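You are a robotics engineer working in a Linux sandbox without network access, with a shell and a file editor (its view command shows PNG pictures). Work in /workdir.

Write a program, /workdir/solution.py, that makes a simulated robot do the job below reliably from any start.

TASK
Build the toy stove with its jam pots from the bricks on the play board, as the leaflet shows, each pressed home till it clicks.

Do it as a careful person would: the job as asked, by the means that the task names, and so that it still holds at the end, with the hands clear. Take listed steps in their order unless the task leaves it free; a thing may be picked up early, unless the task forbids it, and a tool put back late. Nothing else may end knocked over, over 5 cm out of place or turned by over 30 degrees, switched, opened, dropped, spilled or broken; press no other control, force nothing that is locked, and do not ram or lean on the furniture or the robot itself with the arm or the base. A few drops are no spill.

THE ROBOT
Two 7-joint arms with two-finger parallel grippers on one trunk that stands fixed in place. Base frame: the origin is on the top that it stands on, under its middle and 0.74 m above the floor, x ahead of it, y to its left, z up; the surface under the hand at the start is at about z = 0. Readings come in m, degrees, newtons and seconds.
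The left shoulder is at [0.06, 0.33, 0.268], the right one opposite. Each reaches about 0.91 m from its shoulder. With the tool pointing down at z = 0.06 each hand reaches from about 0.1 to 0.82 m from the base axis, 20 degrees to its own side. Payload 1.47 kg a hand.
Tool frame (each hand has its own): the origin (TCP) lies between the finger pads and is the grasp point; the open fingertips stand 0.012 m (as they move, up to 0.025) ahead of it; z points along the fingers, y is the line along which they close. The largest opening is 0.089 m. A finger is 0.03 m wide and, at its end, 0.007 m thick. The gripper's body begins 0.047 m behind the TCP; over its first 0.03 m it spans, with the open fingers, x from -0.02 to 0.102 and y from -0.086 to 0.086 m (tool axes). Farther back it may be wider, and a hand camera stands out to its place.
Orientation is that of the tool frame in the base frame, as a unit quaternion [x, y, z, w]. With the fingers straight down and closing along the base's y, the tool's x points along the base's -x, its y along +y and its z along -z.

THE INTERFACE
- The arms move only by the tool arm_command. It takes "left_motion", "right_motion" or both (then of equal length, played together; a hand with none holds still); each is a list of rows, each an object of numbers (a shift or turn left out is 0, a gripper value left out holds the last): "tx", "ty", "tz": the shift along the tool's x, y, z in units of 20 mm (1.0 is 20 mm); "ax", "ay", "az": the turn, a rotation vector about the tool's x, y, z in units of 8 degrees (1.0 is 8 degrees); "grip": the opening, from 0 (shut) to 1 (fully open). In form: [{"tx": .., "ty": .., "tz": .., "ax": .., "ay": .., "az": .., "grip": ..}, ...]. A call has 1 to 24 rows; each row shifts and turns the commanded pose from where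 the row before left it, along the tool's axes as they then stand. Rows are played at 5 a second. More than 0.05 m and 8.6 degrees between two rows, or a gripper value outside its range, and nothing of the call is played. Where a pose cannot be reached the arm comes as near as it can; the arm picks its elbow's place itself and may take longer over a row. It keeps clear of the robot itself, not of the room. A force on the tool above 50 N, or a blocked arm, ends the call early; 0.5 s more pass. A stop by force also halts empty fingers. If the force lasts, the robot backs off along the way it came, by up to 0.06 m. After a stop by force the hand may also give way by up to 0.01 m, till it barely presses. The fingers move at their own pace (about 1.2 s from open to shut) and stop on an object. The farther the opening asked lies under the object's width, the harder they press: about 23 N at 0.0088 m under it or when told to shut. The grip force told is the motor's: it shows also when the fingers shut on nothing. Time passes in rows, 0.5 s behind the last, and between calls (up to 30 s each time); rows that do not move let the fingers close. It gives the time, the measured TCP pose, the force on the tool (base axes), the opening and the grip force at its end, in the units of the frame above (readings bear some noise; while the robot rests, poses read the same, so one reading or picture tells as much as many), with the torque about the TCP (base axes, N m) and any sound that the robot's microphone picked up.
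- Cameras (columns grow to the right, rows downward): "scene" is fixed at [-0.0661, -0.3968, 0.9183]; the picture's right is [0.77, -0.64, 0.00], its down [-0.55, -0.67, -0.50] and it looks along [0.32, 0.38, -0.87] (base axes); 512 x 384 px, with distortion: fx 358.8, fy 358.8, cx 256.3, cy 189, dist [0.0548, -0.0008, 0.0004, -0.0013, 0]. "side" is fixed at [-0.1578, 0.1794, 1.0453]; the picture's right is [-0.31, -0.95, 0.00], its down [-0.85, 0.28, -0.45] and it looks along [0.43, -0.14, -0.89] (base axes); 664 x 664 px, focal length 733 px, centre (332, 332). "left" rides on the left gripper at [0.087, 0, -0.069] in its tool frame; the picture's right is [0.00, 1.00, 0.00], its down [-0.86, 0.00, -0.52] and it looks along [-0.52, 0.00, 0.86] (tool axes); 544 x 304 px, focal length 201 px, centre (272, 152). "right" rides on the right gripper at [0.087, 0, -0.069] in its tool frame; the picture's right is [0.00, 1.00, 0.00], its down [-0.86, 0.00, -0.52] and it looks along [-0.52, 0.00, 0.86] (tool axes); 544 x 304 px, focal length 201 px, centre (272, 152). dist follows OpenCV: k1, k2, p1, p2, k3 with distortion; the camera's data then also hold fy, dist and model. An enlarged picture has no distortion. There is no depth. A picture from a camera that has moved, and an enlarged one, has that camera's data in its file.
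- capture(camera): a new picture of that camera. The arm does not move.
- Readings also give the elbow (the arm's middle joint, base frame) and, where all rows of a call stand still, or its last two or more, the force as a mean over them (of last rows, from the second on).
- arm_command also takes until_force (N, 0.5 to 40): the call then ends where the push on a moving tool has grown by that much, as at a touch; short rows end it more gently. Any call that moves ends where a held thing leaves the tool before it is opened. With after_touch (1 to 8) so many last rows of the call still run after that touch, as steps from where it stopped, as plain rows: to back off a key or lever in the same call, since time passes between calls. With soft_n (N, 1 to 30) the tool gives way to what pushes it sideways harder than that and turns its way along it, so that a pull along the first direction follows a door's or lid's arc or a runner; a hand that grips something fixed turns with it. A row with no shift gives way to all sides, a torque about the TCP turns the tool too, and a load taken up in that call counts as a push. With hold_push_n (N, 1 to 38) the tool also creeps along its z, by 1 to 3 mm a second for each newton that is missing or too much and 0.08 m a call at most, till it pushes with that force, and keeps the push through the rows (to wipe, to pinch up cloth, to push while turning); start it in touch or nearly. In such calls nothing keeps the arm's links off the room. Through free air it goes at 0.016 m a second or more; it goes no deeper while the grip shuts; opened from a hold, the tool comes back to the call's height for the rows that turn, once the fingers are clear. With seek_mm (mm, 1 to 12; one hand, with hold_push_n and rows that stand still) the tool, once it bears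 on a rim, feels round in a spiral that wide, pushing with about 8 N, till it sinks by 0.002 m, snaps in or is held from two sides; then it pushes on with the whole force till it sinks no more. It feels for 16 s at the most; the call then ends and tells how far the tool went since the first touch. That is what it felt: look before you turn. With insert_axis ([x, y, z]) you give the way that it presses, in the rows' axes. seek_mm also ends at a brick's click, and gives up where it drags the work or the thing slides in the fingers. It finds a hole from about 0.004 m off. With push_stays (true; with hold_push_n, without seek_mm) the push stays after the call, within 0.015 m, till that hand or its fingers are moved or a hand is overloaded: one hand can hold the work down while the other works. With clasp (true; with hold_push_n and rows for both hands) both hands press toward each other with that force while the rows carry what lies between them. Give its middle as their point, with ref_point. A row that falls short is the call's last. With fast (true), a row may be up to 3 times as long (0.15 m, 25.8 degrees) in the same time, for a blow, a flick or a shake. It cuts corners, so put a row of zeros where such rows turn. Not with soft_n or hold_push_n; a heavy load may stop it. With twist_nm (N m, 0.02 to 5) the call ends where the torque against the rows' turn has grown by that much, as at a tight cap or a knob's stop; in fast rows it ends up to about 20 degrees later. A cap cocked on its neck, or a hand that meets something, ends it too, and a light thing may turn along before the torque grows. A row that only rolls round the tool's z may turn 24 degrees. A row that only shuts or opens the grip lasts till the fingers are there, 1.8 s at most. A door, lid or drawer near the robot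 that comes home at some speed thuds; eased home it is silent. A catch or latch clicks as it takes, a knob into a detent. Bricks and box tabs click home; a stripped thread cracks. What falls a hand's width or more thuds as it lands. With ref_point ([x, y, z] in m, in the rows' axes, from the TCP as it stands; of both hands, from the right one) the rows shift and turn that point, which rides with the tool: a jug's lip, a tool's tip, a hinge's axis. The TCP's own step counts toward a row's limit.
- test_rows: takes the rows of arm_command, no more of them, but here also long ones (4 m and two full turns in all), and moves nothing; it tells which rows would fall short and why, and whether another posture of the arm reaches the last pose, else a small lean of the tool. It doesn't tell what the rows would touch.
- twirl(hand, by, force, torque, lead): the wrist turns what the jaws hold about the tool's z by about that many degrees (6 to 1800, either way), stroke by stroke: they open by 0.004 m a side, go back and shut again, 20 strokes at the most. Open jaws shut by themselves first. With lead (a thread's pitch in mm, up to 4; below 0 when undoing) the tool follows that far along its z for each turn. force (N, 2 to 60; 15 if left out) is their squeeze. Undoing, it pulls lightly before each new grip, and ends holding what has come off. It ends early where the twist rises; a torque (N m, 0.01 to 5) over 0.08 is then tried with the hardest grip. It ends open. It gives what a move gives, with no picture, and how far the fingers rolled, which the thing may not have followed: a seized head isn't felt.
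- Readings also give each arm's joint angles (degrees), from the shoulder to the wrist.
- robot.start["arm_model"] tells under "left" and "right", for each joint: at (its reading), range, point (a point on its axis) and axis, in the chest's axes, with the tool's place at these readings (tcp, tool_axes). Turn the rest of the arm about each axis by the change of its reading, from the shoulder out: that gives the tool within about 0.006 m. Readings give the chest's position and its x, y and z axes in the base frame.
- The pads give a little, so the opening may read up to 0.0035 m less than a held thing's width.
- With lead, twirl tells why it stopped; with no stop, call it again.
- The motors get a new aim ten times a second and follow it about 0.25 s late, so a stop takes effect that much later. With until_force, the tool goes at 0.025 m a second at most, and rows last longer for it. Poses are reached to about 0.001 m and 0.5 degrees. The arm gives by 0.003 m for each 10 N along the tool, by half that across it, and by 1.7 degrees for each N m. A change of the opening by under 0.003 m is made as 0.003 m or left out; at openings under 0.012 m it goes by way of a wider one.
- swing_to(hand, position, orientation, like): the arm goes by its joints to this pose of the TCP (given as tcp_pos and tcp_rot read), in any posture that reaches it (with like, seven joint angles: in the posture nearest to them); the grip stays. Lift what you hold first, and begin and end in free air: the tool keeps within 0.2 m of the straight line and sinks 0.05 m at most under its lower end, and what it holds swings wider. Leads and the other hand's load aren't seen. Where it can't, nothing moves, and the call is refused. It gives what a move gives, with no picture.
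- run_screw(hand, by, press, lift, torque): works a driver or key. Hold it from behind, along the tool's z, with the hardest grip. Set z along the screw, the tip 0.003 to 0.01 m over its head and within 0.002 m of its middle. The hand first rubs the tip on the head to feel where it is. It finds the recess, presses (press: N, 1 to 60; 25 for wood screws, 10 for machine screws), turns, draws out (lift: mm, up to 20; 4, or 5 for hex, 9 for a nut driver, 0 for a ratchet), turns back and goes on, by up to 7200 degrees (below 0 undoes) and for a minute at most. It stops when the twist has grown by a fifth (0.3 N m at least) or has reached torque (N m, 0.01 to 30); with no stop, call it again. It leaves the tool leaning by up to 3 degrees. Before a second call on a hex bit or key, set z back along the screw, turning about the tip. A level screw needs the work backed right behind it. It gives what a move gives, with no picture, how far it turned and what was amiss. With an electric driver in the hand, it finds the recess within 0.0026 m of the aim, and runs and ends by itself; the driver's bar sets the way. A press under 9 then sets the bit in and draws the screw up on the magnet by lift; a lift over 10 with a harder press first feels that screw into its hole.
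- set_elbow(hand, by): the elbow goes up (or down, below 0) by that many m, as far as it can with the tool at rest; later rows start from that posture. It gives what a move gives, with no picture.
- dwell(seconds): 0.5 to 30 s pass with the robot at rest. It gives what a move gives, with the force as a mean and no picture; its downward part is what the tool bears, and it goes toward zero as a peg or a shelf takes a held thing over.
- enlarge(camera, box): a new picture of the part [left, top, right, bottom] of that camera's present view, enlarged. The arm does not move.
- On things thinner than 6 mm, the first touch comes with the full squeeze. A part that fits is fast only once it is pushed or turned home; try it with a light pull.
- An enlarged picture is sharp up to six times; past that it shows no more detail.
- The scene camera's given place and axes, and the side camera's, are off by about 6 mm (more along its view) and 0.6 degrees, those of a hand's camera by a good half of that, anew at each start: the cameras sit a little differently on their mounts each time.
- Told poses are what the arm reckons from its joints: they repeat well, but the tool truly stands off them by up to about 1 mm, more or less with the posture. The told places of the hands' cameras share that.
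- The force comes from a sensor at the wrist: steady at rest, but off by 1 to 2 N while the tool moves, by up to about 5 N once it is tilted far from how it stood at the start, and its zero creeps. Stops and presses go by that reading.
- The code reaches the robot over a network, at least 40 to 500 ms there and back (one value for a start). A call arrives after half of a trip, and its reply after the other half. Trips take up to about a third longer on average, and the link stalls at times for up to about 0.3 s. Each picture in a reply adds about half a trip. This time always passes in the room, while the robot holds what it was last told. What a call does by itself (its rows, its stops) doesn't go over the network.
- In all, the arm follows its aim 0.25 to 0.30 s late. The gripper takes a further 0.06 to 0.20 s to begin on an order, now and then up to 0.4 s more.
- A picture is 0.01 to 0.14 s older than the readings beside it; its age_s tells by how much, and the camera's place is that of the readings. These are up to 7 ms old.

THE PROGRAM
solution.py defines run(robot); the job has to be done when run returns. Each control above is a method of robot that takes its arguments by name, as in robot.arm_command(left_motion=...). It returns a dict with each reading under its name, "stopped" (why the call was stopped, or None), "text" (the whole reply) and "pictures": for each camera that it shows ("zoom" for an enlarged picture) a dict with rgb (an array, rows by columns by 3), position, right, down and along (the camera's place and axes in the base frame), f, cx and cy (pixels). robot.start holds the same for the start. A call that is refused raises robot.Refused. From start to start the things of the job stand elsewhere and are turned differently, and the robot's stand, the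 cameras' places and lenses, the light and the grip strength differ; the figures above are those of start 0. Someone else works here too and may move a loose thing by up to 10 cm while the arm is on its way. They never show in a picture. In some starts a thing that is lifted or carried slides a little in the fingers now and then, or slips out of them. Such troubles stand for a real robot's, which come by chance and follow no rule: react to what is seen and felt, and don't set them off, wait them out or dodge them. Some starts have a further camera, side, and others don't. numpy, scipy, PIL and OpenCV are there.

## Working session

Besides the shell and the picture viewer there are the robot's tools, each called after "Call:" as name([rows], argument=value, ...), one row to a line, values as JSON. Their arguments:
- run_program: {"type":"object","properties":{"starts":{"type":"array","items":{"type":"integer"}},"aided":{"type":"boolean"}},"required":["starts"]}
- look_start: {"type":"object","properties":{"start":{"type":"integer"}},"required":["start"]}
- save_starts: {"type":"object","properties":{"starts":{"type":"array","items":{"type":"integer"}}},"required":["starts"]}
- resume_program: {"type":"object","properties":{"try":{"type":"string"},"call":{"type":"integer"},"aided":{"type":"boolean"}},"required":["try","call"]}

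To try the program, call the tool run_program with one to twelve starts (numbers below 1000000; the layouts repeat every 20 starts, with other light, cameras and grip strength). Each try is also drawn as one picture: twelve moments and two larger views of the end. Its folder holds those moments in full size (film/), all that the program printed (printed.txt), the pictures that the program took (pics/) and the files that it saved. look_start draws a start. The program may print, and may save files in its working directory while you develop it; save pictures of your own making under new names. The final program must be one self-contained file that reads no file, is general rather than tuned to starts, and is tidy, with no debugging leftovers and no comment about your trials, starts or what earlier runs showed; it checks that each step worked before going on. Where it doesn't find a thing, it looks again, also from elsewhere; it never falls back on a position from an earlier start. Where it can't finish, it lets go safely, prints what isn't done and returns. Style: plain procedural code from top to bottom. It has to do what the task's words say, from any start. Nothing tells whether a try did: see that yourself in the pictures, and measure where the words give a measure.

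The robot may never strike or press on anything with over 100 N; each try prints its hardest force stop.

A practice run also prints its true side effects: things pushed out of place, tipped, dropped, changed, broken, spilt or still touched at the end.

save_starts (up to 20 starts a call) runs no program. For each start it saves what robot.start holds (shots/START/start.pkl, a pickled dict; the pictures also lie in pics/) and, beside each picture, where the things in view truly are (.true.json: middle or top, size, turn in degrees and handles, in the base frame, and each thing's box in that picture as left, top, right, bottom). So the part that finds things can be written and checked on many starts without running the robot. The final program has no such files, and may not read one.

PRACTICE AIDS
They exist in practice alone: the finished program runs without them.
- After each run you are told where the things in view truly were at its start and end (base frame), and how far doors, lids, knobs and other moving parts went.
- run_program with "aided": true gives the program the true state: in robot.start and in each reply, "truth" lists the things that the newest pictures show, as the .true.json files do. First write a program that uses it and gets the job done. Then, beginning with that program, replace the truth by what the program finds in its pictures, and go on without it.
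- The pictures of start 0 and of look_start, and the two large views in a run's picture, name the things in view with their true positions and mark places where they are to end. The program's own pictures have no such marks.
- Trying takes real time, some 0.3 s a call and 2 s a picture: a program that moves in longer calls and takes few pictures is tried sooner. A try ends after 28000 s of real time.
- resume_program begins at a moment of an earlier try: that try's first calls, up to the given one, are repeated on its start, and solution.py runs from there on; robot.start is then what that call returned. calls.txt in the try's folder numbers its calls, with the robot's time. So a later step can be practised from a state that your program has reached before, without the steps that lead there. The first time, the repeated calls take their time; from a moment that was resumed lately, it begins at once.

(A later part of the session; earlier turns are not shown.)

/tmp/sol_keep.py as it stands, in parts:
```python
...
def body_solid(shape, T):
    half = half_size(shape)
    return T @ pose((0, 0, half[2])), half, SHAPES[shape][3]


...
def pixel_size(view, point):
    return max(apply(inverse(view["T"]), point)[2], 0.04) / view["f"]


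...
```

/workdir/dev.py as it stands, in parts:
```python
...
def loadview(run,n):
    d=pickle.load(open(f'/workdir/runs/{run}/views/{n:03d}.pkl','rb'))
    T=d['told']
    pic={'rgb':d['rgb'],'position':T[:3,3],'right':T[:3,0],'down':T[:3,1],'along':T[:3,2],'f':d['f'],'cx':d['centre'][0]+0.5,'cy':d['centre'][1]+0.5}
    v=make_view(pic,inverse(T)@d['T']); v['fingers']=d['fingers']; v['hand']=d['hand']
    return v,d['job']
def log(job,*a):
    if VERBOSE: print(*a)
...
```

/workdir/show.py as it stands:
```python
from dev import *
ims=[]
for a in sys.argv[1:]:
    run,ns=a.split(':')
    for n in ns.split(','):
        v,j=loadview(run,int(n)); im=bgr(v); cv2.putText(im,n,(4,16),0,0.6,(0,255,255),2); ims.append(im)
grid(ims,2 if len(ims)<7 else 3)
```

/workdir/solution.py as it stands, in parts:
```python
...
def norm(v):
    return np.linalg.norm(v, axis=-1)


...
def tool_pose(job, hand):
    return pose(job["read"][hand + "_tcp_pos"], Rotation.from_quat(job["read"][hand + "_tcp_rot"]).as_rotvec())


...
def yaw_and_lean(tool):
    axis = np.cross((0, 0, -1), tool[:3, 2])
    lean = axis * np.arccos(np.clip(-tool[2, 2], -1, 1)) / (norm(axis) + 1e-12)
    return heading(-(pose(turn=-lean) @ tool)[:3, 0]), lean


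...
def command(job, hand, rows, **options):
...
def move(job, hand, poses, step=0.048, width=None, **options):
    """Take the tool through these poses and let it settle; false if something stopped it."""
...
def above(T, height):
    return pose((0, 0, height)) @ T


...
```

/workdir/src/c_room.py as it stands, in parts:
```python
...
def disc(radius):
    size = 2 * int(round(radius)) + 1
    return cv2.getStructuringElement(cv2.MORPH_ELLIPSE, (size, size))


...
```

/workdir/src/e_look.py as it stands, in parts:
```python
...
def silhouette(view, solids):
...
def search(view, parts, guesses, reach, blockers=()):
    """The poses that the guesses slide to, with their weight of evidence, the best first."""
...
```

```bash
cd /workdir && awk '/STEP 1 /{f=1} f' runs/016_start31/log.txt | cut -c1-220 | head -110; ls runs/016_start20 runs/016_start20/film
```

```text
 146.9 STEP 1 ('black', '2x3 brick', 3, 1, 0, 90)
 146.9 plan left RELAY black cost 2.10 tool [224.1 615.6  32.7] [180.    0.   10.3] H [ 0.   0.  32.7] [180.   0.  -0.]
 151.2     > r 9  [ 298.3 -111.8  248.8] yaw -141.1 lean 0.5 F [-0.2, 0.1, -0.2] w 88.8 0 [ 11 -33  27 140  15  71 -10]
 153.9     > l 7  [225.1 615.1  92.4] yaw -169.4 lean 0.3 F [0.1, 0.0, -0.1] w 39.2 0 [  2 -28 -65 154 -37  45 -22]
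 153.9     picture 35 left zoom 3.0
 153.9   found black 2x3 brick [224.3 615.1   0. ] [ 0.   0.  10.5] raw z -0.3 m 0.78 [-0.02  0.08 -0.03 -1.1 ]
 153.9   again [ 0.  -0.5  0. ] [0.  0.  0.2]
 155.9     > l 2  [224.5 615.6  73.1] yaw -169.9 lean 0.3 F [-0.1, 0.0, 0.0] w 39.2 0 [  5 -24 -70 155 -36  40 -23]
 158.7     > l 10 {'until_force': 6} [224.4 614.8  32.4] yaw -169.3 lean 0.4 F [-0.1, 0.1, -0.1] w 39.2 0 [ 23 -15 -89 156 -32  28 -26]
 160.4     > l 1  [224.3 614.8  32.4] yaw -169.3 lean 0.4 F [-0.2, 0.2, 0.6] w 31.6 28 [ 23 -15 -89 156 -32  28 -26]
 161.7     > l 2  [224.7 615.2  62.8] yaw -169.3 lean 0.5 F [0.0, 0.0, 0.0] w 31.6 28 [  8 -21 -73 155 -34  37 -24]
 163.2     > l 3  [223.7 615.2 129.8] yaw -169.3 lean 0.3 F [-0.1, 0.0, -0.1] w 31.6 28 [ -3 -33 -58 151 -35  54 -22]
 163.2     picture 36 left zoom 2.5
 163.2   hold [ 0.  -0.3 -0.5] [-0.3 -0.   0.1] q 0.75 H [-0.2 -0.1 32.9] [179.9  -0.3   0.1]
 169.5     > l 21  [334.9 188.1  63.9] yaw 60.0 lean 0.6 F [0.1, 0.2, 0.1] w 31.6 28 [ 69 -16 -46 160 -21  32 -78]
 169.5     picture 37 left zoom 2.5
 169.5   hold [-0.1 -0.8 -0.2] [-0.1 -0.3  0. ] q 0.76 H [-0.4  0.7 33.1] [179.8  -0.    0.1]
 172.4     > l 7 {'until_force': 6} [333.5 187.7  39.3] yaw 60.0 lean 0.4 F [-0.1, -0.1, 0.1] w 31.6 28 [ 72  -9 -48 162 -17  25 -80]
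 173.9     > l 1  [333.5 187.7  39.4] yaw 60.0 lean 0.4 F [-0.1, 0.1, 0.4] w 39.6 0 [ 72 -10 -48 162 -17  25 -80]
 175.4     > l 3  [333.4 187.6  99.4] yaw 60.0 lean 0.4 F [-0.3, 0.1, -0.1] w 39.6 0 [ 68 -25 -43 159 -25  43 -74]
 175.4   found black 2x3 brick [333.3 188.4   6.2] [   0.1    0.3 -120.1] raw z 6.2 m 0.00 None
 175.4     picture 38 left zoom 3.0
 175.4   found black 2x3 brick [333.5 188.    6. ] [   0.     0.  -120.1] raw z 5.6 m 0.79 [ 0.03  0.11 -0.03 -1.16]
 175.4 plan right direct black cost 3.41 tool [333.5 188.   38.7] [180.    0.   59.9] H [ 0.   0.  32.7] [-180.    0. -180.]
 182.4     > l 24  [300.2 544.1 249.8] yaw -138.2 lean 0.3 F [0.0, 0.0, 0.0] w 39.6 0 [  0 -38 -34 140 -21  73  20]
 183.5     > l 1  [300.3 543.8 249.7] yaw -138.3 lean 0.3 F [-0.1, -0.1, -0.1] w 39.6 0 [  0 -38 -34 140 -21  73  20]
 187.2     > r 11  [334.8 188.8  98.8] yaw -120.3 lean 0.2 F [-0.1, 0.1, 0.0] w 39.2 0 [ 32  36  37  97 -26  56  19]
 187.2     picture 39 right zoom 3.0
 187.2   found white 2x3 brick [334.4 187.8   6. ] [   0.     0.  -119.8] raw z 6.0 m 0.87 [-0.03  0.   -0.02 -0.58]
 192.1     > r 13  [199.9  83.8 250.6] yaw -45.0 lean 0.3 F [0.1, 0.0, -0.3] w 88.8 0 [  8 -14  59 121  13  67 -74]
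 192.1     picture 40 right zoom 1.0
 196.8     > r 14  [ 299.  -111.8  250.8] yaw -140.8 lean 0.2 F [-0.1, 0.1, 0.1] w 88.8 0 [-10 -42  42 139  27  76 -23]
 200.6     > l 13  [300.6 444.5 249.4] yaw 135.0 lean 0.4 F [0.0, 0.0, 0.1] w 88.3 0 [ 23 -54 -35 147 -28  83 -41]
 200.6     picture 41 left zoom 1.0
 205.1     > l 13  [300.1 544.7 249.8] yaw -138.1 lean 0.4 F [-0.1, 0.1, -0.1] w 88.3 0 [  0 -38 -34 140 -21  73  20]
 209.1     > r 13  [399.9 -35.3 249.8] yaw -44.9 lean 0.1 F [-0.1, 0.0, 0.0] w 88.8 0 [ -1  -6  41 118   4  66 -97]
 209.1     picture 42 right zoom 1.0
 213.7     > r 13  [ 297.7 -112.1  250.2] yaw -141.1 lean 0.3 F [-0.1, 0.2, -0.1] w 88.8 0 [-10 -42  42 139  28  77 -23]
 217.6     > l 13  [199.3 564.7 250.4] yaw 134.7 lean 0.1 F [0.1, -0.1, 0.1] w 88.3 0 [  9 -67 -45 144 -40  94 -61]
 217.6     picture 43 left zoom 1.0
 224.4     > l 24  [386.6 453.9 249.8] yaw -58.5 lean 0.3 F [0.0, 0.0, -0.1] w 88.3 0 [-13 -24  -7 137  -3  68 104]
 225.9     > l 3  [400.8 445.1 249.2] yaw -44.8 lean 0.3 F [-0.3, 0.0, 0.3] w 88.3 0 [-14 -22  -4 135  -2  67 118]
 225.9     picture 44 left zoom 1.0
 230.4     > l 13  [299.7 545.1 250.1] yaw -138.3 lean 0.3 F [-0.1, -0.2, 0.0] w 88.3 0 [ -3 -36 -32 141 -19  72  18]
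 232.6     > r 5  [200.  -35.6 250. ] yaw -135.0 lean 0.6 F [-0.2, 0.0, 0.0] w 88.8 0 [  0 -50  49 138  36  81 -14]
 232.6     picture 45 right zoom 1.0
 236.2     > r 8  [400.3 -35.2 249.1] yaw -90.0 lean 0.2 F [-0.3, 0.1, -0.6] w 88.8 0 [-16  -8  54 118   7  67 -54]
 236.2     picture 46 right zoom 1.0
 239.9     > r 9  [ 297.5 -112.3  249.6] yaw -141.4 lean 0.5 F [-0.1, 0.2, -0.1] w 88.8 0 [-13 -44  43 140  30  78 -24]
 244.0     > l 14  [100.3 565.1 250.2] yaw -45.3 lean 0.1 F [0.1, -0.2, 0.1] w 88.3 0 [-46 -56 -25 151 -21  82  77]
 244.0     picture 47 left zoom 1.0
 244.0     picture 48 left zoom 4.2
 244.0   identify [-32. 296.  14.] | round plate m-0.15 q0.26 h0.06 o0.38 t8 | round plate m-0.17 q0.23 h0.08 o0.30 t0 | round plate m-0.27 q0.28 h0.04 o0.66 t177
 260.7     > l 24  [340.9 468.7 250. ] yaw 130.3 lean 0.1 F [0.5, -0.1, 0.2] w 88.3 0 [ 29 -46 -43 140 -30  79 -47]
 262.9     > l 7  [400.4 445.  249.7] yaw 90.3 lean 0.1 F [0.2, 0.2, 0.2] w 88.3 0 [ 47 -41 -53 133 -32  77 -79]
 262.9     picture 49 left zoom 1.0
 268.5     > l 18  [300.4 544.5 250.1] yaw -138.3 lean 0.3 F [0.0, 0.3, -0.2] w 88.3 0 [  3 -39 -36 140 -23  74  21]
 272.4     > r 13  [200.5 -35.7 249.9] yaw 135.3 lean 0.4 F [0.0, 0.1, -0.1] w 88.8 0 [-18 -69  54 136  49  98  61]
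 272.4     picture 50 right zoom 1.0
 278.5     > r 21  [200.1  84.7 249.9] yaw -90.4 lean 0.3 F [-0.1, -0.1, 0.0] w 88.8 0 [-14 -31  72 119  31  74 -43]
 278.5     picture 51 right zoom 1.0
 284.7     > r 21  [200.   83.9 249.3] yaw 45.2 lean 0.3 F [0.0, 0.0, -0.1] w 88.8 0 [  13  -13   54  121   11   66 -163]
 284.7     picture 52 right zoom 1.0
 284.7     picture 53 right zoom 3.7
 284.7   identify [-34. 329.  14.] | round plate m-0.14 q0.25 h0.06 o0.40 t176 | round plate m-0.17 q0.25 h0.11 o0.39 t7 | 3x3 plate m-0.29 q0.27 h0.13 o0.45 t18
 301.8     > r 24  [ 294.5 -103.9  250.1] yaw -133.1 lean 0.3 F [-0.2, -0.1, 0.0] w 88.8 0 [-21 -51  49 138  36  82 -38]
 303.1     > r 2  [ 297.7 -111.7  250.5] yaw -140.8 lean 0.2 F [-0.2, 0.2, -0.1] w 88.8 0 [-24 -53  50 138  38  84 -33]
 308.3     > l 20  [100.1 564.7 249.7] yaw -0.2 lean 0.3 F [-0.1, 0.1, 0.1] w 88.3 0 [-52 -54 -20 152 -17  80 118]
 308.3     picture 54 left zoom 1.0
 311.7     > l 7  [ 99.9 564.9 250.6] yaw 45.1 lean 0.1 F [-0.2, 0.2, 0.0] w 88.3 0 [-65 -51 -12 152  -9  78 155]
 311.7     picture 55 left zoom 1.0
 318.4     > l 24  [100.5 571.5 250.2] yaw -134.7 lean 0.4 F [-0.1, -0.1, -0.4] w 88.3 0 [-16 -71 -41 148 -38  96   9]
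 321.9     > l 13  [ 99.6 564.3 250.7] yaw 135.1 lean 0.3 F [0.0, -0.1, -0.1] w 88.3 0 [  5 -90 -42 146 -47 114 -64]
 321.9     picture 56 left zoom 1.0
 325.2     > l 7  [ 99.7 564.6 249.8] yaw 180.0 lean 0.3 F [-0.4, 0.0, 0.2] w 88.3 0 [ -6 -80 -42 148 -43 105 -27]
 325.2     picture 57 left zoom 1.0
 330.8     > l 15  [401.3 205.  250.7] yaw -179.9 lean 0.3 F [0.0, 0.2, -0.1] w 88.3 0 [ 37 -22 -15 134  -6  67  26]
 330.8     picture 58 left zoom 1.0
 330.8     picture 59 left zoom 3.6
 330.8   identify [398. 252.  14.] | 2x3 brick m0.82 q0.85 h0.00 o0.07 t0 | 1x2 brick m0.35 q0.67 h0.00 o0.08 t0 | round plate m0.24 q0.59 h0.00 o0.07 t6
 330.8   found orange 2x3 brick [398.9 251.8   6. ] [ 0.   0.  74.8] raw z 5.6 m 0.82 [ 0.78  0.97 -0.14 -0.26]
 330.8     picture 60 left zoom 3.3
 330.8   identify [456. 414.  14.] | 2x3 brick m0.84 q0.87 h0.00 o0.07 t12 | 3x3 plate m0.24 q0.37 h0.07 o0.15 t7 | round plate m0.21 q0.53 h0.00 o0.06 t10
 330.8   found white 2x3 brick [455.4 411.4   4.9] [  0.6 -11.6 176.2] raw z 5.1 m 0.84 [ 0.01  0.04 -0.02  0.19]
 330.8     picture 61 left zoom 3.2
 330.8   identify [461. 494.  14.] | 2x3 brick m0.79 q0.83 h0.00 o0.10 t11 | 3x3 plate m0.08 q0.42 h0.22 o0.13 t11 | round plate m-0.03 q0.43 h0.00 o0.17 t6
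 330.8   found white 2x3 brick [460.8 489.3   3.9] [ 11.   -2.1 101.1] raw z 3.6 m 0.79 [ 0.01  0.07 -0.02  0.16]
 330.8     picture 62 left zoom 3.7
 330.8   identify [390. 141.  14.] | 2x3 brick m0.81 q0.82 h0.00 o0.05 t0 | round plate m0.40 q0.62 h0.00 o0.04 t3 | 3x3 plate m0.19 q0.56 h0.30 o0.15 t3
 330.8   found white 2x3 brick [392.5 142.8   6. ] [ 0.   0.  59.1] raw z 5.7 m 0.81 [-0.02 -0.01 -0.02  0.31]
 330.8     picture 63 left zoom 4.1
 330.8   identify [331. 189.  14.] | 2x3 brick m0.74 q0.78 h0.00 o0.10 t0 | round plate m0.35 q0.54 h0.00 o0.09 t3 | 3x3 plate m0.11 q0.46 h0.30 o0.12 t0
 330.8   found white 2x3 brick [333.4 188.    6. ] [ 0.  0. 60.] raw z 5.8 m 0.74 [-0.07 -0.06 -0.02 -0.54]
 346.8     > l 13  [199.9 564.8 251.6] yaw 135.0 lean 0.4 F [-0.3, 0.0, 0.0] w 88.3 0 [ 17 -74 -46 143 -45 100 -54]
 346.8     picture 64 left zoom 1.0
 351.3     > l 13  [300.1 544.2 250.1] yaw -138.1 lean 0.2 F [-0.4, 0.0, 0.0] w 88.3 0 [ 12 -43 -42 139 -28  77  27]
 353.6     > r 5  [200.3 -35.  249.7] yaw -135.0 lean 0.3 F [-0.1, 0.1, 0.0] w 88.8 0 [-11 -60  53 136  44  90 -23]
 353.6     picture 65 right zoom 1.0
 356.5     > r 5  [ 298.  -113.1  249.8] yaw -141.1 lean 0.1 F [-0.2, 0.2, 0.0] w 88.8 0 [-24 -52  49 138  37  84 -33]
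 360.3     > l 13  [399.7 444.  250.4] yaw -45.4 lean 0.2 F [0.2, 0.4, -0.1] w 88.3 0 [  0 -24 -17 135  -7  68 122]
 360.3     picture 66 left zoom 1.0
 360.3     picture 67 left zoom 3.4
 360.3   identify [237. 348.  14.] | 2x3 brick m0.86 q0.88 h0.00 o0.06 t0 | round plate m0.38 q0.62 h0.00 o0.06 t3 | 3x3 plate m0.19 q0.55 h0.28 o0.11 t0
 360.3   found white 2x3 brick [238.8 350.4   6. ] [ 0.   0.  78.4] raw z 5.5 m 0.86 [-0.01 -0.   -0.03  0.23]
 366.9     > l 13  [299.1 544.3 249.9] yaw -138.1 lean 0.2 F [0.3, 0.2, -0.2] w 88.3 0 [ 11 -43 -42 140 -28  77  27]
 370.0     > r 9  [401.2 -34.7 250.1] yaw -90.0 lean 0.3 F [-0.1, 0.1, 0.0] w 88.8 0 [-41 -19  74 117  19  70 -64]
 370.0     picture 68 right zoom 1.0
 373.4     > r 7  [399.1 -36.  249.4] yaw -135.1 lean 0.2 F [-0.1, 0.3, 0.0] w 88.8 0 [-47 -30  75 117  30  74 -28]
 373.4     picture 69 right zoom 1.0
 376.3     > r 5  [ 297.7 -112.3  250.1] yaw -141.1 lean 0.2 F [-0.1, 0.2, -0.1] w 88.8 0 [-22 -51  48 139  36  82 -31]
runs/016_start20:
calls.txt
film
film.png
job.pkl
job01.pkl
job02.pkl
job03.pkl
job04.pkl
job05.pkl
job06.pkl
job07.pkl
job08.pkl
job09.pkl
job10.pkl
job11.pkl
job12.pkl
job13.pkl
job14.pkl
job15.pkl
job16.pkl
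log.txt
pics
printed.txt
solution.py
views

runs/016_start20/film:
00_0s.png
01_39s.png
02_80s.png
03_118s.png
04_166s.png
05_230s.png
06_288s.png
07_403s.png
08_558s.png
09_689s.png
10_810s.png
11_923s.png
```

```bash
cd /workdir && python3 show.py 016_start31:35,38,39,63,62,61; for r in runs/*; do grep -h "found \(white\|black\) 2x3" $r/log.txt 2>/dev/null | grep -v None | sed 's/.*found \([a-z]*\).* m [0-9.]* \[\(.*\)\]/\1 \2/' | awk -v r=$r '{a[$1]=a[$1]" "$5} END{for(k in a) print r,k,a[k]}'; done | tail -40 | cut -c1-200
```

```text
runs/010_start0 white  -0.03 -0.03 -0.03 -0.03
runs/010_start0 black  -0.07
runs/011_start11 white  -0.02 -0.02 -0.02 -0.02
runs/011_start11 black  -0.06
runs/011_start12 white  -0.03 -0.03 -0.03 -0.03
runs/011_start12 black  -0.05
runs/011_start13 white  -0.03 -0.03 -0.03 -0.03
runs/011_start13 black  -0.05
runs/011_start14 white  -0.03 -0.03 -0.03 -0.03
runs/011_start14 black  -0.04
runs/011_start15 white  -0.03 -0.03 -0.03 -0.03
runs/011_start15 black  -0.06
runs/011_start16 white  -0.04 -0.03 -0.03 -0.03
runs/011_start16 black  -0.05
runs/011_start19 white  -0.03 -0.03 -0.02 -0.02
runs/011_start19 black  -0.07
runs/011_start3 white  -0.03 -0.03 -0.02 -0.03
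runs/011_start3 black  -0.05
runs/011_start6 white  -0.02 -0.03 -0.02 -0.02
runs/011_start6 black  -0.05
runs/011_start7 white  -0.02 -0.03 -0.02 -0.02
runs/011_start7 black  -0.06
runs/011_start8 white  -0.03 -0.03 -0.03 -0.03
runs/011_start8 black  -0.06
runs/011_start9 white  -0.03 -0.03 -0.03 -0.02
runs/011_start9 black  -0.06
runs/012_start0 white  -0.03 -0.03 -0.03 -0.03 -0.03 -0.03 -0.03 -0.03 -0.03
runs/012_start0 black  -0.06 -0.06 -0.04
runs/013_start1 white  0.24 0.21 0.17 0.03 0.25 0.24 0.08 0.3 0.29 0.3 0.29 0.29 0.3 0.29 0.29 0.29 0.29 0.29 0.29 0.29 0.29 0.3 0.29 0.29 0.29 0.29 0.29 0.29 0.28 0.28 0.28 0.3
runs/013_start1 black  -1.11 -1.09
runs/013_start8 white  0.24 0.14 0.08 0.22 -0.1 -0.34 0.15 0.26 0.15 -0.04
runs/013_start8 black  -1.48 -1.45
runs/015_start8 white  0.24 0.13 0.07 0.23 -0.11 -0.35 0.11 0.01
runs/015_start8 black  -1.47 -1.44
runs/016_start20 white  0.21 0.08 0.08 0.09 0.13 -0.31 0.2 -0.14 -0.17 0.03
runs/016_start20 black  -1.56 -1.23
runs/016_start21 white  0.19 0.25 0.16 0.04 0.03 0.16 -0.2 -0.4
runs/016_start21 black  -1.49 -1.22
runs/016_start31 white  0.2 0.23 0.17 0.17 -0.58 0.19 0.16 0.31 -0.54 0.23
runs/016_start31 black  -1.35 -1.1 -1.16
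```

View /workdir/v/a.png

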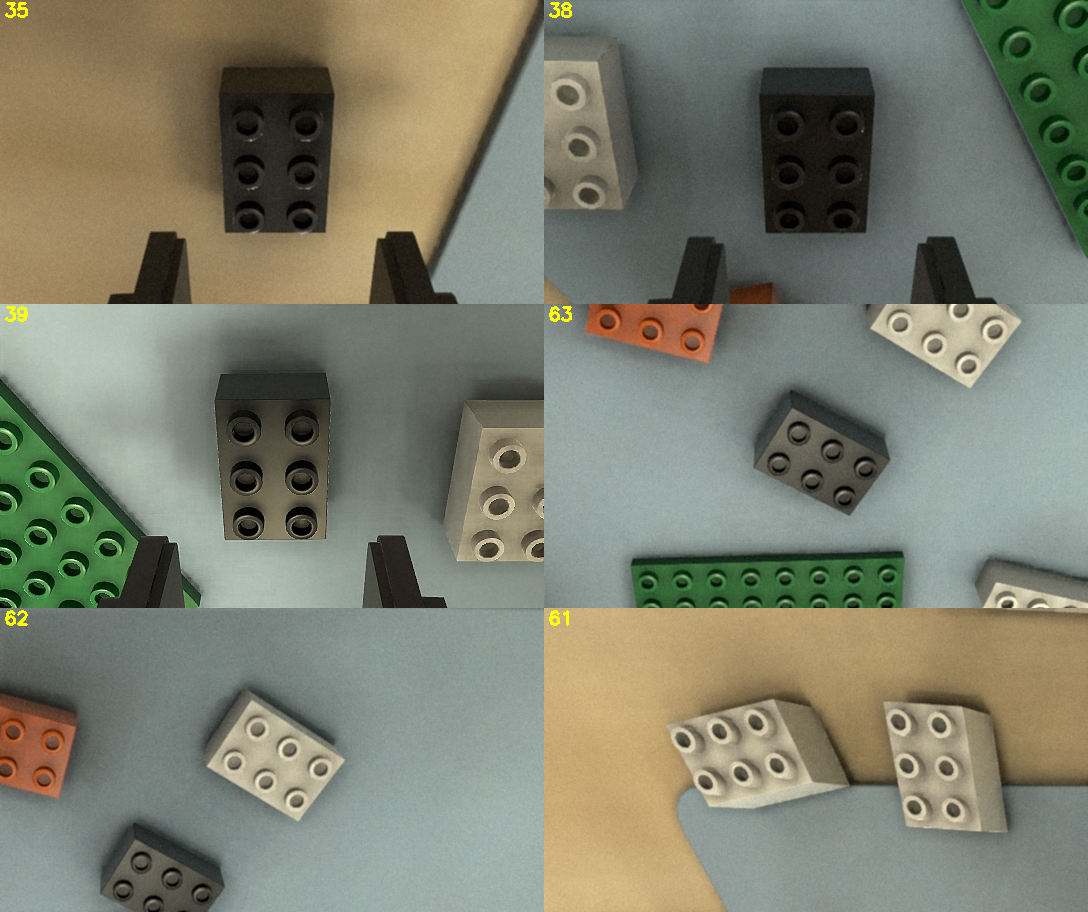

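```bash
cd /workdir && ls runs | tr '\n' ' '; cat > t8.py <<'E'
from dev import *
import os
res=[]
for r in sorted(os.listdir('runs')):
    f=f'runs/{r}/log.txt'
    if not os.path.exists(f) or not os.path.exists(f'runs/{r}/views'): continue
    n=None
    for l in open(f):
        m=re.search(r'picture (\d+)',l)
        if m: n=int(m.group(1))
        m=re.search(r'found (white|black) 2x3 brick \[([^\]]*)\] \[([^\]]*)\]',l)
        if m and 'None' not in l:
            try: v,j=loadview(r,n)
            except Exception as e: continue
            T=np.eye(4); T[:3,3]=np.array(m.group(2).split(),float)/1000; T[:3,:3]=Rotation.from_euler('xyz',np.array(m.group(3).split(),float),degrees=True).as_matrix()
            size, inside, free = pixel_size(v, T[:3, 3]), silhouette(v, [body_solid('2x3 brick', T)]), silhouette(v, v['fingers']) == 0
            mask = (cv2.erode(inside, disc(0.001 / size)) > 0) & free
            around = (cv2.dilate(inside, disc(0.02 / size)) > cv2.dilate(inside, disc(0.004 / size))) & free
            g=v['tone'][...,2]
            res.append((m.group(1),r,n,np.percentile(g[mask],(3,10,25,50,85))-np.median(g[around])))
W=np.array([x[3] for x in res if x[0]=='white' and not (x[1]=='016_start31' and x[2] in (39,63))]); B=np.array([x[3] for x in res if x[0]=='black' or (x[1]=='016_start31' and x[2] in (39,63))])
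print(len(W),len(B)); print('white lowest',np.round(np.sort(W,0)[:4],2)); print('black highest',np.round(np.sort(B,0)[-4:],2))
E
python3 t8.py
```

```text
002_start2 003_start2 004_start1 005_start1 006_start1 007_start2 007_start7 008_start13 008_start18 009_start11 009_start13 009_start18 009_start8 010_start0 011_start11 011_start12 011_start13 011_start14 011_start15 011_start16 011_start19 011_start3 011_start6 011_start7 011_start8 011_start9 012_start0 013_start1 013_start8 014_start8 015_start8 016_start20 016_start21 016_start31 153 36
white lowest [[-1.25 -0.91 -0.73 -0.57 -0.31]
 [-1.17 -0.86 -0.71 -0.51 -0.2 ]
 [-1.07 -0.84 -0.71 -0.5  -0.19]
 [-1.03 -0.8  -0.68 -0.49 -0.19]]
black highest [[-2.12 -1.64 -1.21 -0.99 -0.68]
 [-2.04 -1.47 -1.07 -0.8  -0.41]
 [-1.58 -1.11 -0.93 -0.66 -0.35]
 [-0.83 -0.71 -0.52 -0.1   0.16]]
```

```bash
cd /workdir && cat > t8.py <<'E'
from dev import *
import os
res=[]
for r in sorted(os.listdir('runs')):
    f=f'runs/{r}/log.txt'
    if not os.path.exists(f) or not os.path.exists(f'runs/{r}/views') or r<'009': continue
    n=None
    for l in open(f):
        m=re.search(r'picture (\d+)',l)
        if m: n=int(m.group(1))
        m=re.search(r'found (\w+) ([a-z0-9 ]+?) \[([^\]]*)\] \[([^\]]*)\]',l)
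        if m and 'None' not in l:
            try: v,j=loadview(r,n)
            except Exception as e: continue
            col,shape=m.group(1),m.group(2)
            if r=='016_start31' and n in (39,63): col='black'
            T=np.eye(4); T[:3,3]=np.array(m.group(3).split(),float)/1000; T[:3,:3]=Rotation.from_euler('xyz',np.array(m.group(4).split(),float),degrees=True).as_matrix()
            size, inside, free = pixel_size(v, T[:3, 3]), silhouette(v, [body_solid(shape, T)]), silhouette(v, v['fingers']) == 0
            mask = (cv2.erode(inside, disc(0.001 / size)) > 0) & free
            around = (cv2.dilate(inside, disc(0.02 / size)) > cv2.dilate(inside, disc(0.004 / size))) & free
            board, table = j["tones"][v["hand"]]
            t=v['tone'][mask]-(board+table)/2
            t[:,2]=v['tone'][...,2][mask]-np.median(v['tone'][...,2][around])
            res.append((col,shape,r,n,np.percentile(t,(3,10,20,50,80,90),axis=0)))
pickle.dump(res,open('tones.pkl','wb'))
E
python3 t8.py; cat > t9.py <<'E'
import pickle,numpy as np
res=pickle.load(open('tones.pkl','rb'))
import matplotlib
E
python3 - <<'E'
import pickle,numpy as np
np.set_printoptions(suppress=True,linewidth=200,precision=2)
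res=pickle.load(open('/workdir/tones.pkl','rb'))
for k in sorted({r[:2] for r in res}):
    A=np.array([r[4] for r in res if r[:2]==k])
    f=lambda x:'%.2f/%.2f/%.2f'%(x.min(),np.median(x),x.max())
    print(k,len(A),'w20',f(A[:,2,0]),'w50',f(A[:,3,0]),'w80',f(A[:,4,0]),'g50',f(A[:,3,1]),'l3',f(A[:,0,2]),'l50',f(A[:,3,2]), 'l90-l3',f(A[:,5,2]-A[:,0,2]))
for r in res:
    if r[:2]==('black','2x3 brick') and r[4][3,2]>-1: print(r[2:4],r[4][:,2])
for r in res:
    if r[:2]==('white','2x3 brick') and r[4][3,2]<-0.4: print('W',r[2:4],r[4][:,2])
for c in ('purple','blue'):
    A=np.array([r[4] for r in res if r[0]==c]); x=np.degrees(np.arctan2(A[:,3,1],-A[:,3,0])); print(c,np.sort(x)[[0,1,2,-3,-2,-1]])
E
```

```text
('black', '2x3 brick') 36 w20 -0.32/-0.08/0.07 w50 -0.18/-0.02/0.14 w80 -0.06/0.11/0.50 g50 -0.05/-0.03/-0.02 l3 -3.13/-2.58/-0.83 l50 -1.71/-1.48/-0.10 l90-l3 1.03/1.37/2.26
('black', 'round plate') 30 w20 -0.26/-0.10/0.04 w50 -0.11/-0.05/0.08 w80 -0.07/0.02/0.42 g50 -0.05/-0.03/-0.00 l3 -3.25/-2.76/-2.09 l50 -1.80/-1.56/-0.63 l90-l3 0.96/1.50/2.10
('blue', 'round brick') 57 w20 -1.61/-1.44/-0.96 w50 -1.46/-1.20/-0.78 w80 -1.22/-0.83/-0.22 g50 -0.19/-0.11/-0.08 l3 -2.34/-1.77/-1.31 l50 -1.51/-1.02/-0.81 l90-l3 0.60/0.91/1.58
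('grey', '3x3 plate') 90 w20 -0.17/-0.08/0.07 w50 -0.14/-0.04/0.10 w80 -0.11/-0.01/0.16 g50 -0.05/-0.04/-0.02 l3 -2.40/-1.98/-0.99 l50 -1.41/-0.96/-0.52 l90-l3 0.12/1.33/1.77
('orange', '2x3 brick') 30 w20 0.56/1.14/1.54 w50 0.78/1.82/2.05 w80 0.97/2.03/2.32 g50 -0.14/0.13/0.24 l3 -2.13/-1.26/-0.79 l50 -1.36/-0.62/-0.34 l90-l3 0.48/0.87/1.67
('purple', 'round brick') 30 w20 -0.55/-0.44/-0.28 w50 -0.48/-0.39/-0.20 w80 -0.44/-0.10/0.02 g50 -0.60/-0.52/-0.31 l3 -2.68/-2.19/-1.77 l50 -1.65/-1.15/-0.86 l90-l3 1.07/1.28/1.75
('red', 'round plate') 27 w20 0.67/1.02/1.23 w50 0.78/1.29/1.56 w80 1.00/1.48/1.75 g50 -0.71/-0.58/-0.34 l3 -3.19/-2.79/-2.07 l50 -1.68/-1.45/-0.87 l90-l3 1.22/1.58/1.87
('red', 'small round brick') 28 w20 0.39/0.75/1.32 w50 0.70/1.04/1.52 w80 1.27/1.51/1.81 g50 -0.62/-0.51/-0.36 l3 -2.80/-2.44/-1.86 l50 -1.72/-1.41/-1.18 l90-l3 1.02/1.30/1.75
('white', '1x6 brick') 29 w20 -0.17/-0.04/-0.00 w50 -0.07/-0.02/0.06 w80 -0.05/0.03/0.23 g50 -0.03/-0.02/0.01 l3 -1.22/-0.65/-0.49 l50 -0.56/0.01/0.17 l90-l3 0.59/0.92/1.45
('white', '2x3 brick') 153 w20 -0.19/-0.06/0.06 w50 -0.17/-0.01/0.27 w80 -0.11/0.01/0.29 g50 -0.03/-0.02/0.01 l3 -1.25/-0.41/-0.09 l50 -0.57/0.11/0.27 l90-l3 0.30/0.67/1.27
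('yellow', '1x2 brick') 30 w20 0.41/1.08/1.80 w50 1.21/1.59/2.80 w80 1.37/2.29/3.14 g50 0.25/0.43/1.03 l3 -1.75/-0.97/-0.72 l50 -0.86/-0.42/-0.15 l90-l3 0.51/0.76/1.64
('009_start11', 15) [-2.21 -1.64 -1.36 -0.99 -0.83 -0.35]
('012_start0', 41) [-0.83 -0.71 -0.63 -0.1   0.11  0.2 ]
('016_start31', 39) [-2.53 -1.65 -1.13 -0.8  -0.42 -0.26]
('016_start31', 63) [-1.58 -1.11 -0.98 -0.66 -0.45 -0.38]
W ('012_start0', 42) [-1.01 -0.8  -0.71 -0.51 -0.26 -0.12]
W ('012_start0', 58) [-0.63 -0.55 -0.5  -0.46  0.07  0.2 ]
W ('012_start0', 61) [-0.73 -0.66 -0.62 -0.57  0.04  0.16]
W ('013_start8', 43) [-1.25 -0.91 -0.78 -0.48 -0.26 -0.04]
W ('015_start8', 45) [-1.17 -0.86 -0.77 -0.5  -0.29 -0.12]
W ('016_start20', 45) [-0.97 -0.71 -0.62 -0.47 -0.25 -0.03]
W ('016_start20', 60) [-0.59 -0.54 -0.48 -0.42  0.06  0.18]
W ('016_start20', 63) [-0.67 -0.6  -0.56 -0.49  0.06  0.18]
W ('016_start21', 60) [-1.07 -0.79 -0.65 -0.49 -0.37 -0.24]
purple [-68.4  -67.19 -63.42 -46.65 -45.41 -41.8 ]
blue [-13.1  -11.84 -11.2   -3.57  -3.31  -3.25]
```

```bash
cd /workdir && awk '/STEP 14/{f=1} /STEP 16/{f=0} f' runs/016_start20/log.txt | grep -v picture | cut -c1-200 | sed 's/stopped in row.*//' | awk 'NR>9' | cut -c1-170 | grep -v "plate \["
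```

```text
 607.3     > l 2  [403.5 219.4  73.7] yaw -158.2 lean 10.1 F [-0.1, -0.1, 0.1] w 15.6 21 [ 18   1  -2 143   9  44  30]
 611.6     > l 18  [311.8  68.2 156.5] yaw 91.1 lean 10.1 F [0.0, 0.0, 0.2] w 15.6 21 [ 38  -9  12 138  -5  59 -37]
 611.6   hold [-0.5  0.5  0.2] [-0.2 -0.4 -0.4] q 0.81 H [ 6.8 -0.8 37.2] [180.   10.4   0.7]
 613.5     > l 2  [311.5  67.1 153. ] yaw 91.1 lean 10.6 F [0.2, -0.1, 0.1] w 15.6 21 [ 38  -8  12 138  -6  59 -36]
 615.7     > l 8 {'until_force': 6} [311.9  67.7 121.9] yaw 91.7 lean 10.3 F [-0.1, 0.0, 0.1] w 15.6 21 [ 37  -5  12 140  -7  53 -35]
 615.7   hold [ 0.2 -0.1 -0. ] [ 0.1 -0.4 -0.1] q 0.74 H [ 7.  -0.6 37.2] [-179.9   10.8    0.8]
 615.7   hover [-0.3 -0.1  7.5] [ 0.  -0.7  0.1]
 617.3     > l 2  [311.8  66.5 120. ] yaw 91.7 lean 11.0 F [0.1, -0.1, 0.1] w 15.6 21 [ 37  -4  12 140  -7  54 -34]
 617.3   before [ 0.4 -0.3  5.6] [-0.1 -0.   0.2]
 620.3     > l 13 {'until_force': 18} [312.2  66.8 114.6] yaw 91.7 lean 11.0 F [-0.9, 0.7, 1.2] w 15.6 21 [ 37  -4  12 140  -8  53 -34] heard: click, pop 
 620.3   after False [0.2 0.1 0.2] [-0.1 -0.   0.2]
 621.9     > l 1  [312.2  66.8 114.5] yaw 91.7 lean 11.0 F [0.1, -0.4, -0.1] w 23.6 0 [ 37  -4  12 140  -8  53 -34]
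 623.1     > l 3  [311.4  67.1 164.4] yaw 91.7 lean 11.0 F [-0.3, -0.1, 0.0] w 23.6 0 [ 37  -9  12 136  -6  61 -36]
 623.1   proud [0.  0.  0.7] [-0.2  1.7  0.4] q 0.76
 625.1     > l 3  [313.   67.7 154.2] yaw 91.1 lean 0.1 F [-0.1, -0.1, 0.1] w 39.6 0 [ 38 -15   8 145   3  50 -45]
 626.8     > l 1  [313.   67.7 154.2] yaw 91.1 lean 0.1 F [-0.1, 0.0, 0.1] w 0.0 17 [ 38 -15   8 145   3  50 -45]
 628.8     > l 7 {'until_force': 6} [311.8  67.6 129.9] yaw 91.1 lean 0.1 F [0.2, -0.2, 0.1] w 0.0 17 [ 37 -12   9 147   2  45 -44]
 632.6     > l 16 {'until_force': 32} [312.8  67.7 124.3] yaw 91.1 lean 0.2 F [-0.6, 0.5, 1.9] w 0.0 16 [ 37 -11   9 147   2  44 -44] heard: click 
 633.6     > l 2  [312.7  67.2 163.6] yaw 91.1 lean 0.0 F [0.1, -0.1, 0.1] w 0.0 17 [ 37 -16   9 144   3  51 -45]
 635.2     > l 1  [312.7  67.2 163.5] yaw 91.1 lean 0.0 F [0.0, 0.0, 0.2] w 50.4 0 [ 37 -16   9 144   3  51 -45]
 635.2   proud [0.  0.  0.3] [-1.1  0.5  0.2] q 0.82
 635.2 STEP 15 ('black', 'round plate', 5, 1, 0.0832, 0)
 635.2 plan right direct black cost 2.84 tool [ 350.2 -260.5   32.1] [-180.     0.   121.4] H [ 0.   0.  26.1] [180.   0. 120.]
 640.0     > l 15  [299.8 400.8 250.2] yaw -163.7 lean 0.2 F [-0.1, -0.2, 0.2] w 50.4 0 [ -8 -47  -6 151  -5  76   5]
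 644.5     > r 19  [ 349.7 -261.3   92. ] yaw -58.6 lean 0.0 F [-0.3, -0.1, -0.2] w 39.6 0 [ 50 -25 -40 161 -24  41 -90]
 644.5   again [0.5 0.7 0. ] [ 0.   0.  -0.4]
 645.8     > r 2  [ 351.1 -260.3   72.6] yaw -59.1 lean 0.2 F [-0.3, -0.5, -0.3] w 39.6 0 [ 51 -20 -42 162 -23  36 -91]
 648.6     > r 11 {'until_force': 6} [ 350.8 -258.9   31.2] yaw -59.1 lean 0.1 F [-0.1, 0.3, -0.1] w 39.6 0 [ 57  -8 -47 163 -16  23 -96]
 649.9     > r 1  [ 350.7 -258.9   31.2] yaw -59.1 lean 0.1 F [-0.1, 0.2, -0.1] w 31.2 21 [ 57  -8 -47 163 -16  23 -96]
 650.9     > r 2  [ 351.2 -259.1   62.3] yaw -59.1 lean 0.1 F [0.0, -0.2, -0.4] w 31.2 20 [ 52 -17 -43 162 -22  32 -91]
 654.8     > r 16  [289.1  34.5 157. ] yaw -148.7 lean 0.5 F [0.0, -0.1, -0.3] w 31.2 21 [ 58  -2   0 132   0  50  26]
 654.8   hold [1.2 0.3 0.2] [ 0.1 -0.5  1. ] q 0.79 H [-1.1  0.5 25. ] [-179.8    0.4  118.9]
 658.7     > r 2  [289.5  34.5 152.5] yaw -149.7 lean 0.5 F [-0.2, -0.2, 0.2] w 31.2 21 [ 58  -2   0 132   0  50  27]
 660.7     > r 7 {'until_force': 6} [287.8  33.7 128.6] yaw -149.7 lean 0.4 F [0.1, -0.2, 0.0] w 31.2 21 [ 58   0   0 134   0  45  27]
 660.7   hold [-0.4  0.3  0.2] [0.4 0.1 0. ] q 0.64 H [-0.6  0.3 24.8] [-179.5    0.2  118.9]
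 660.7   hover [ 0.6 -1.8  7.7] [0.8 0.1 0.1]
 662.5     > r 2  [291.   35.3 126.7] yaw -149.7 lean 0.8 F [-0.1, 0.0, 0.0] w 31.2 20 [ 57   1   0 134   1  45  26]
 663.5     > r 2  [289.5  33.5 127.7] yaw -150.3 lean 1.2 F [0.0, -0.1, -0.1] w 31.2 21 [ 57   1   0 134   2  46  26]
 664.5     > r 2  [290.1  35.  126.3] yaw -149.7 lean 1.2 F [-0.1, -0.3, 0.2] w 31.2 21 [ 57   1   0 133   2  46  26]
 664.5   before [-0.6  0.1  5.4] [-0.2 -0.   0.1]
 668.2     > r 15 {'until_force': 24} [291.3  35.9 119.1] yaw -149.7 lean 1.2 F [-4.1, -6.2, 18.5] w 31.2 21 [ 57   2   0 134   2  44  26]
 669.2     > r 2  [291.2  35.8 119.1] yaw -149.8 lean 1.1 F [1.3, 0.5, 4.6] w 31.2 21 [ 57   2   0 134   2  44  26]
 669.2   after False [-1.5  1.4 -1.8] [ 0.1  0.3 -0. ]
 669.2   hold [ 0.9 -1.3  1.5] [-1.2 -0.5 -0.4] q 0.74 H [-2.2  0.5 23.4] [179.3   0.7 119.3]
 672.0     > r 1  [291.1  35.7 119. ] yaw -149.8 lean 1.1 F [0.1, -0.1, 0.1] w 39.6 0 [ 57   2   0 134   2  44  26]
 673.2     > r 3  [289.8  35.  166.4] yaw -149.9 lean 1.2 F [0.0, 0.1, -0.1] w 39.6 0 [ 57  -2   1 130   1  53  26]
 673.2   proud [-0.   0.   0.2] [-0.6 -0.1 -0.1] q 0.70
 675.1     > r 2  [288.5  34.9 160.2] yaw -148.8 lean 0.1 F [-0.3, -0.2, 0.2] w 39.6 0 [ 57  -2   1 132   0  51  27]
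 676.7     > r 1  [288.5  34.8 160.1] yaw -148.8 lean 0.1 F [-0.3, -0.2, 0.1] w 0.0 17 [ 57  -2   1 132   0  51  27]
 678.8     > r 7 {'until_force': 6} [289.2  34.4 136.7] yaw -148.8 lean 0.1 F [0.0, -0.1, 0.0] w 0.0 17 [ 57   0   1 133   0  47  26]
 682.6     > r 16 {'until_force': 32} [289.5  34.9 130.3] yaw -148.8 lean 0.2 F [-7.1, -11.3, 26.9] w 0.0 15 [ 56   1   1 134   0  46  26] heard: click
 683.6     > r 2  [289.4  34.8 130.6] yaw -148.8 lean 0.3 F [-0.8, -0.8, 6.0] w 0.0 14 [ 56   0   1 134   0  46  26]
 684.6     > r 2  [288.2  33.8 167.5] yaw -149.3 lean 0.4 F [-0.1, -0.3, 0.0] w 0.0 17 [ 56  -3   2 131   0  52  28]
 686.4     > r 1  [288.3  33.9 167.5] yaw -149.3 lean 0.4 F [-0.1, -0.3, -0.1] w 50.4 0 [ 56  -3   2 131   0  52  28]
 686.4   proud [-0.  -0.  -0.4] [ 1.  -0.4 -0. ] q 0.66
```

View /workdir/runs/016_start20/film/11_923s.png

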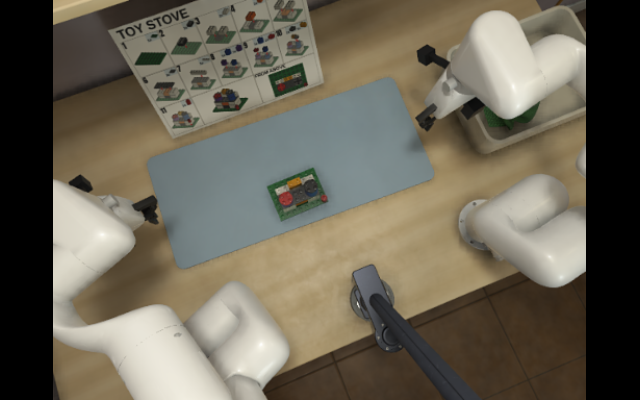

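```bash
cd /workdir && grep -nE "66[2-9]\.[0-9]|72[0-7]\.[0-9]" runs/016_start20/calls.txt | cut -c1-120 | head -20; grep -h "until_force': [123][0-9]" runs/01[3-6]*/log.txt | sed 's/stopped in row.*//' | awk '{print}' | grep -E "F \[[^]]* (1[0-9]|2[0-9]|3[0-9])\.[0-9]\]" | cut -c1-170
```

```text
469:469 662.5 s arm_command
470:470 663.5 s arm_command
471:471 664.5 s arm_command
472:472 668.2 s arm_command
473:473 669.2 s arm_command
474:474 669.2 s enlarge
507:507 720.0 s arm_command
508:508 721.4 s arm_command
509:509 723.4 s arm_command
510:510 727.3 s arm_command
 135.3     > l 15 {'until_force': 24} [293.8  60.5  40.7] yaw 89.6 lean 0.4 F [-4.1, 6.4, 20.7] w 47.6 22 [ 77   2 -28 152   2  27 -43] heard: click
 166.1     > l 15 {'until_force': 24} [293.8  95.6  39.9] yaw 89.4 lean 0.1 F [-5.9, 4.0, 21.5] w 47.6 21 [ 80  -3 -36 157  -4  26 -42] heard: click
 193.4     > l 15 {'until_force': 24} [293.1  26.9  40.5] yaw 89.5 lean 0.7 F [-5.0, 4.8, 20.4] w 47.6 20 [ 79   6 -26 147   6  29 -43] heard: click
 223.1     > r 15 {'until_force': 24} [292.9  65.4  61.5] yaw -90.4 lean 0.5 F [-4.9, -7.0, 20.7] w 47.6 20 [ 48  14  12 130  -5  37 -27] heard: click
 256.6     > l 15 {'until_force': 24} [294.2  98.6  59.4] yaw 90.0 lean 1.0 F [-6.1, 3.8, 21.1] w 47.6 21 [ 84  -9 -42 157 -11  30 -38] heard: click
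 310.0     > l 15 {'until_force': 24} [294.   30.3  60.1] yaw 90.3 lean 0.2 F [-4.7, 5.0, 20.9] w 47.6 21 [ 61   2  -9 147   1  32 -38] heard: click
 340.2     > r 15 {'until_force': 24} [293.4  89.7  75.1] yaw -89.7 lean 0.6 F [-3.8, -7.0, 18.1] w 47.6 21 [ 48  15  12 126  -4  39 -26]
 387.4     > r 15 {'until_force': 24} [294.3  44.6  73.7] yaw -89.5 lean 0.4 F [-4.4, -5.6, 17.9] w 47.6 20 [ 49   9   9 134  -2  37 -31]
 453.0     > r 15 {'until_force': 24} [283.5  99.3  90.4] yaw -179.1 lean 0.5 F [-4.4, -8.3, 20.0] w 31.6 21 [ 42  15  21 124  -8  43  67] heard: click
 536.9     > l 15 {'until_force': 24} [287.7  98.  102.1] yaw -179.3 lean 1.1 F [-6.3, 4.6, 22.0] w 31.6 21 [ 52 -15  -7 156  -4  40  49] heard: click
 668.2     > r 15 {'until_force': 24} [291.3  35.9 119.1] yaw -149.7 lean 1.2 F [-4.1, -6.2, 18.5] w 31.2 21 [ 57   2   0 134   2  44  26]
 682.6     > r 16 {'until_force': 32} [289.5  34.9 130.3] yaw -148.8 lean 0.2 F [-7.1, -11.3, 26.9] w 0.0 15 [ 56   1   1 134   0  46  26] heard: click
```

```bash
cd /workdir && cat > exp.sh <<'E'
#!/bin/bash
# usage: exp.sh body.py  -> solution.py = sources + body (body defines run)
cat src/*.py "$1" > solution.py
E
chmod +x exp.sh; cat > e1.py <<'E'

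def show(job, hand, tag):
    r = job["read"]
    print(tag, "t %.1f" % r["t"], np.round(np.array(r[hand + "_tcp_pos"]) * 1000, 1), "lean %.1f" % np.degrees(norm(yaw_and_lean(tool_pose(job, hand))[1])), r[hand + "_contact_force"], r[hand + "_torque"],
          [l[:200] for l in r["text"].split("\n") if not l.startswith(("t:", "left_", "right_", "chest")) and "joints allow" not in l])
def run(robot):
    job = {"robot": robot, "read": robot.start, "heard": []}
    hand = "right"
    show(job, hand, "start")
    move(job, hand, [above(tool_pose(job, hand), -0.008)], 0.0013, until_force=4)
    show(job, hand, "touch")
    for force in (10, 16, 22, 28):
        command(job, hand, [{}] * 6, hold_push_n=force, soft_n=1.5)
        show(job, hand, "push %d" % force)
E
./exp.sh e1.py
```

```text
(no output)
```

Call:
resume_program(try="016_start20", call=471)

```text
start 20: the program ran to its end; ended at 673 s after 5 calls; force stops 0; side effects: toy is still touched; toy is still touched; picture: runs/017_start20/film.png
truly, at the start (base frame, m): green base plate middle [0.301, 0.061, 0.011], turned -90.0 degrees; black two-by-three brick middle [0.248, 0.491, 0.012], turned -169.0 degrees; white two-by-three brick middle [0.448, 0.021, 0.018], turned -14.0 degrees; white two-by-three brick middle [0.456, 0.338, 0.018], turned 153.0 degrees; orange two-by-three brick middle [0.486, -0.22, 0.018], turned -1.0 degrees; white two-by-three brick middle [0.121, 0.428, 0.012], turned 123.0 degrees; white two-by-three brick middle [0.388, 0.416, 0.015], turned 74.0 degrees; dark grey three-by-three building plate middle [0.414, -0.243, 0.011], turned 6.0 degrees; dark grey three-by-three building plate middle [0.298, -0.052, 0.011], turned 81.0 degrees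; white one-by-six brick middle [0.245, -0.19, 0.018], turned 101.0 degrees; purple round brick middle [0.163, -0.033, 0.012], turned 157.0 degrees; blue round brick middle [0.506, 0.162, 0.018], turned 96.0 degrees; red round plate middle [0.096, -0.217, 0.005], turned -117.0 degrees; blue round brick middle [0.087, 0.177, 0.012], turned -69.0 degrees; yellow one-by-two brick middle [0.398, 0.218, 0.018], turned 22.0 degrees; black round plate middle [0.35, -0.26, 0.011], turned -179.0 degrees
truly, at the end (base frame, m): green base plate middle [0.304, 0.067, 0.011], turned -89.0 degrees; black two-by-three brick middle [0.296, 0.067, 0.024], turned 1.0 degrees; white two-by-three brick middle [0.296, 0.099, 0.043], turned 1.0 degrees; white two-by-three brick middle [0.296, 0.099, 0.024], turned 1.0 degrees; orange two-by-three brick middle [0.296, 0.067, 0.043], turned 1.0 degrees; white two-by-three brick middle [0.297, 0.035, 0.043], turned -179.0 degrees; white two-by-three brick middle [0.297, 0.035, 0.024], turned 1.0 degrees; dark grey three-by-three building plate middle [0.297, 0.043, 0.056], turned -179.0 degrees; dark grey three-by-three building plate middle [0.296, 0.091, 0.056], turned 91.0 degrees; white one-by-six brick middle [0.313, 0.067, 0.069], turned 91.0 degrees; purple round brick middle [0.288, 0.099, 0.069], turned -179.0 degrees; blue round brick middle [0.289, 0.035, 0.069], turned -179.0 degrees; red round plate middle [0.288, 0.099, 0.082], turned 91.0 degrees; blue round brick middle [0.289, 0.035, 0.088], turned 1.0 degrees; yellow one-by-two brick middle [0.313, 0.067, 0.088], turned -89.0 degrees; black round plate middle [0.289, 0.035, 0.101], turned 91.0 degrees
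start t 664.5 [289.8  34.8 126.6] lean 1.2 [-0.1, -0.3, 0.2] [0.05, -0.02, 0.0] []
touch t 666.1 [290.2  34.8 123.7] lean 1.2 [-0.1, 0.1, 0.6] [-0.03, -0.02, 0.0] ["stopped in row 5 (right hand): the force on the tool changed by as much as was asked; the commanded pose now lies on the row's line, as far along as the tool got"]
push 10 t 668.0 [289.9  34.8 122.9] lean 1.1 [1.0, 0.9, 7.5] [-0.01, -0.03, -0.01] []
push 16 t 669.8 [290.1  34.8 122.4] lean 1.1 [-0.8, -1.6, 16.5] [-0.01, 0.03, -0.1] []
push 22 t 671.6 [290.   34.7 119. ] lean 1.1 [0.0, 0.9, 18.3] [0.05, 0.0, -0.04] []
push 28 t 673.5 [289.7  34.9 118.3] lean 0.8 [0.2, -1.1, 27.0] [-0.12, -0.09, -0.01] ['heard: click']
```

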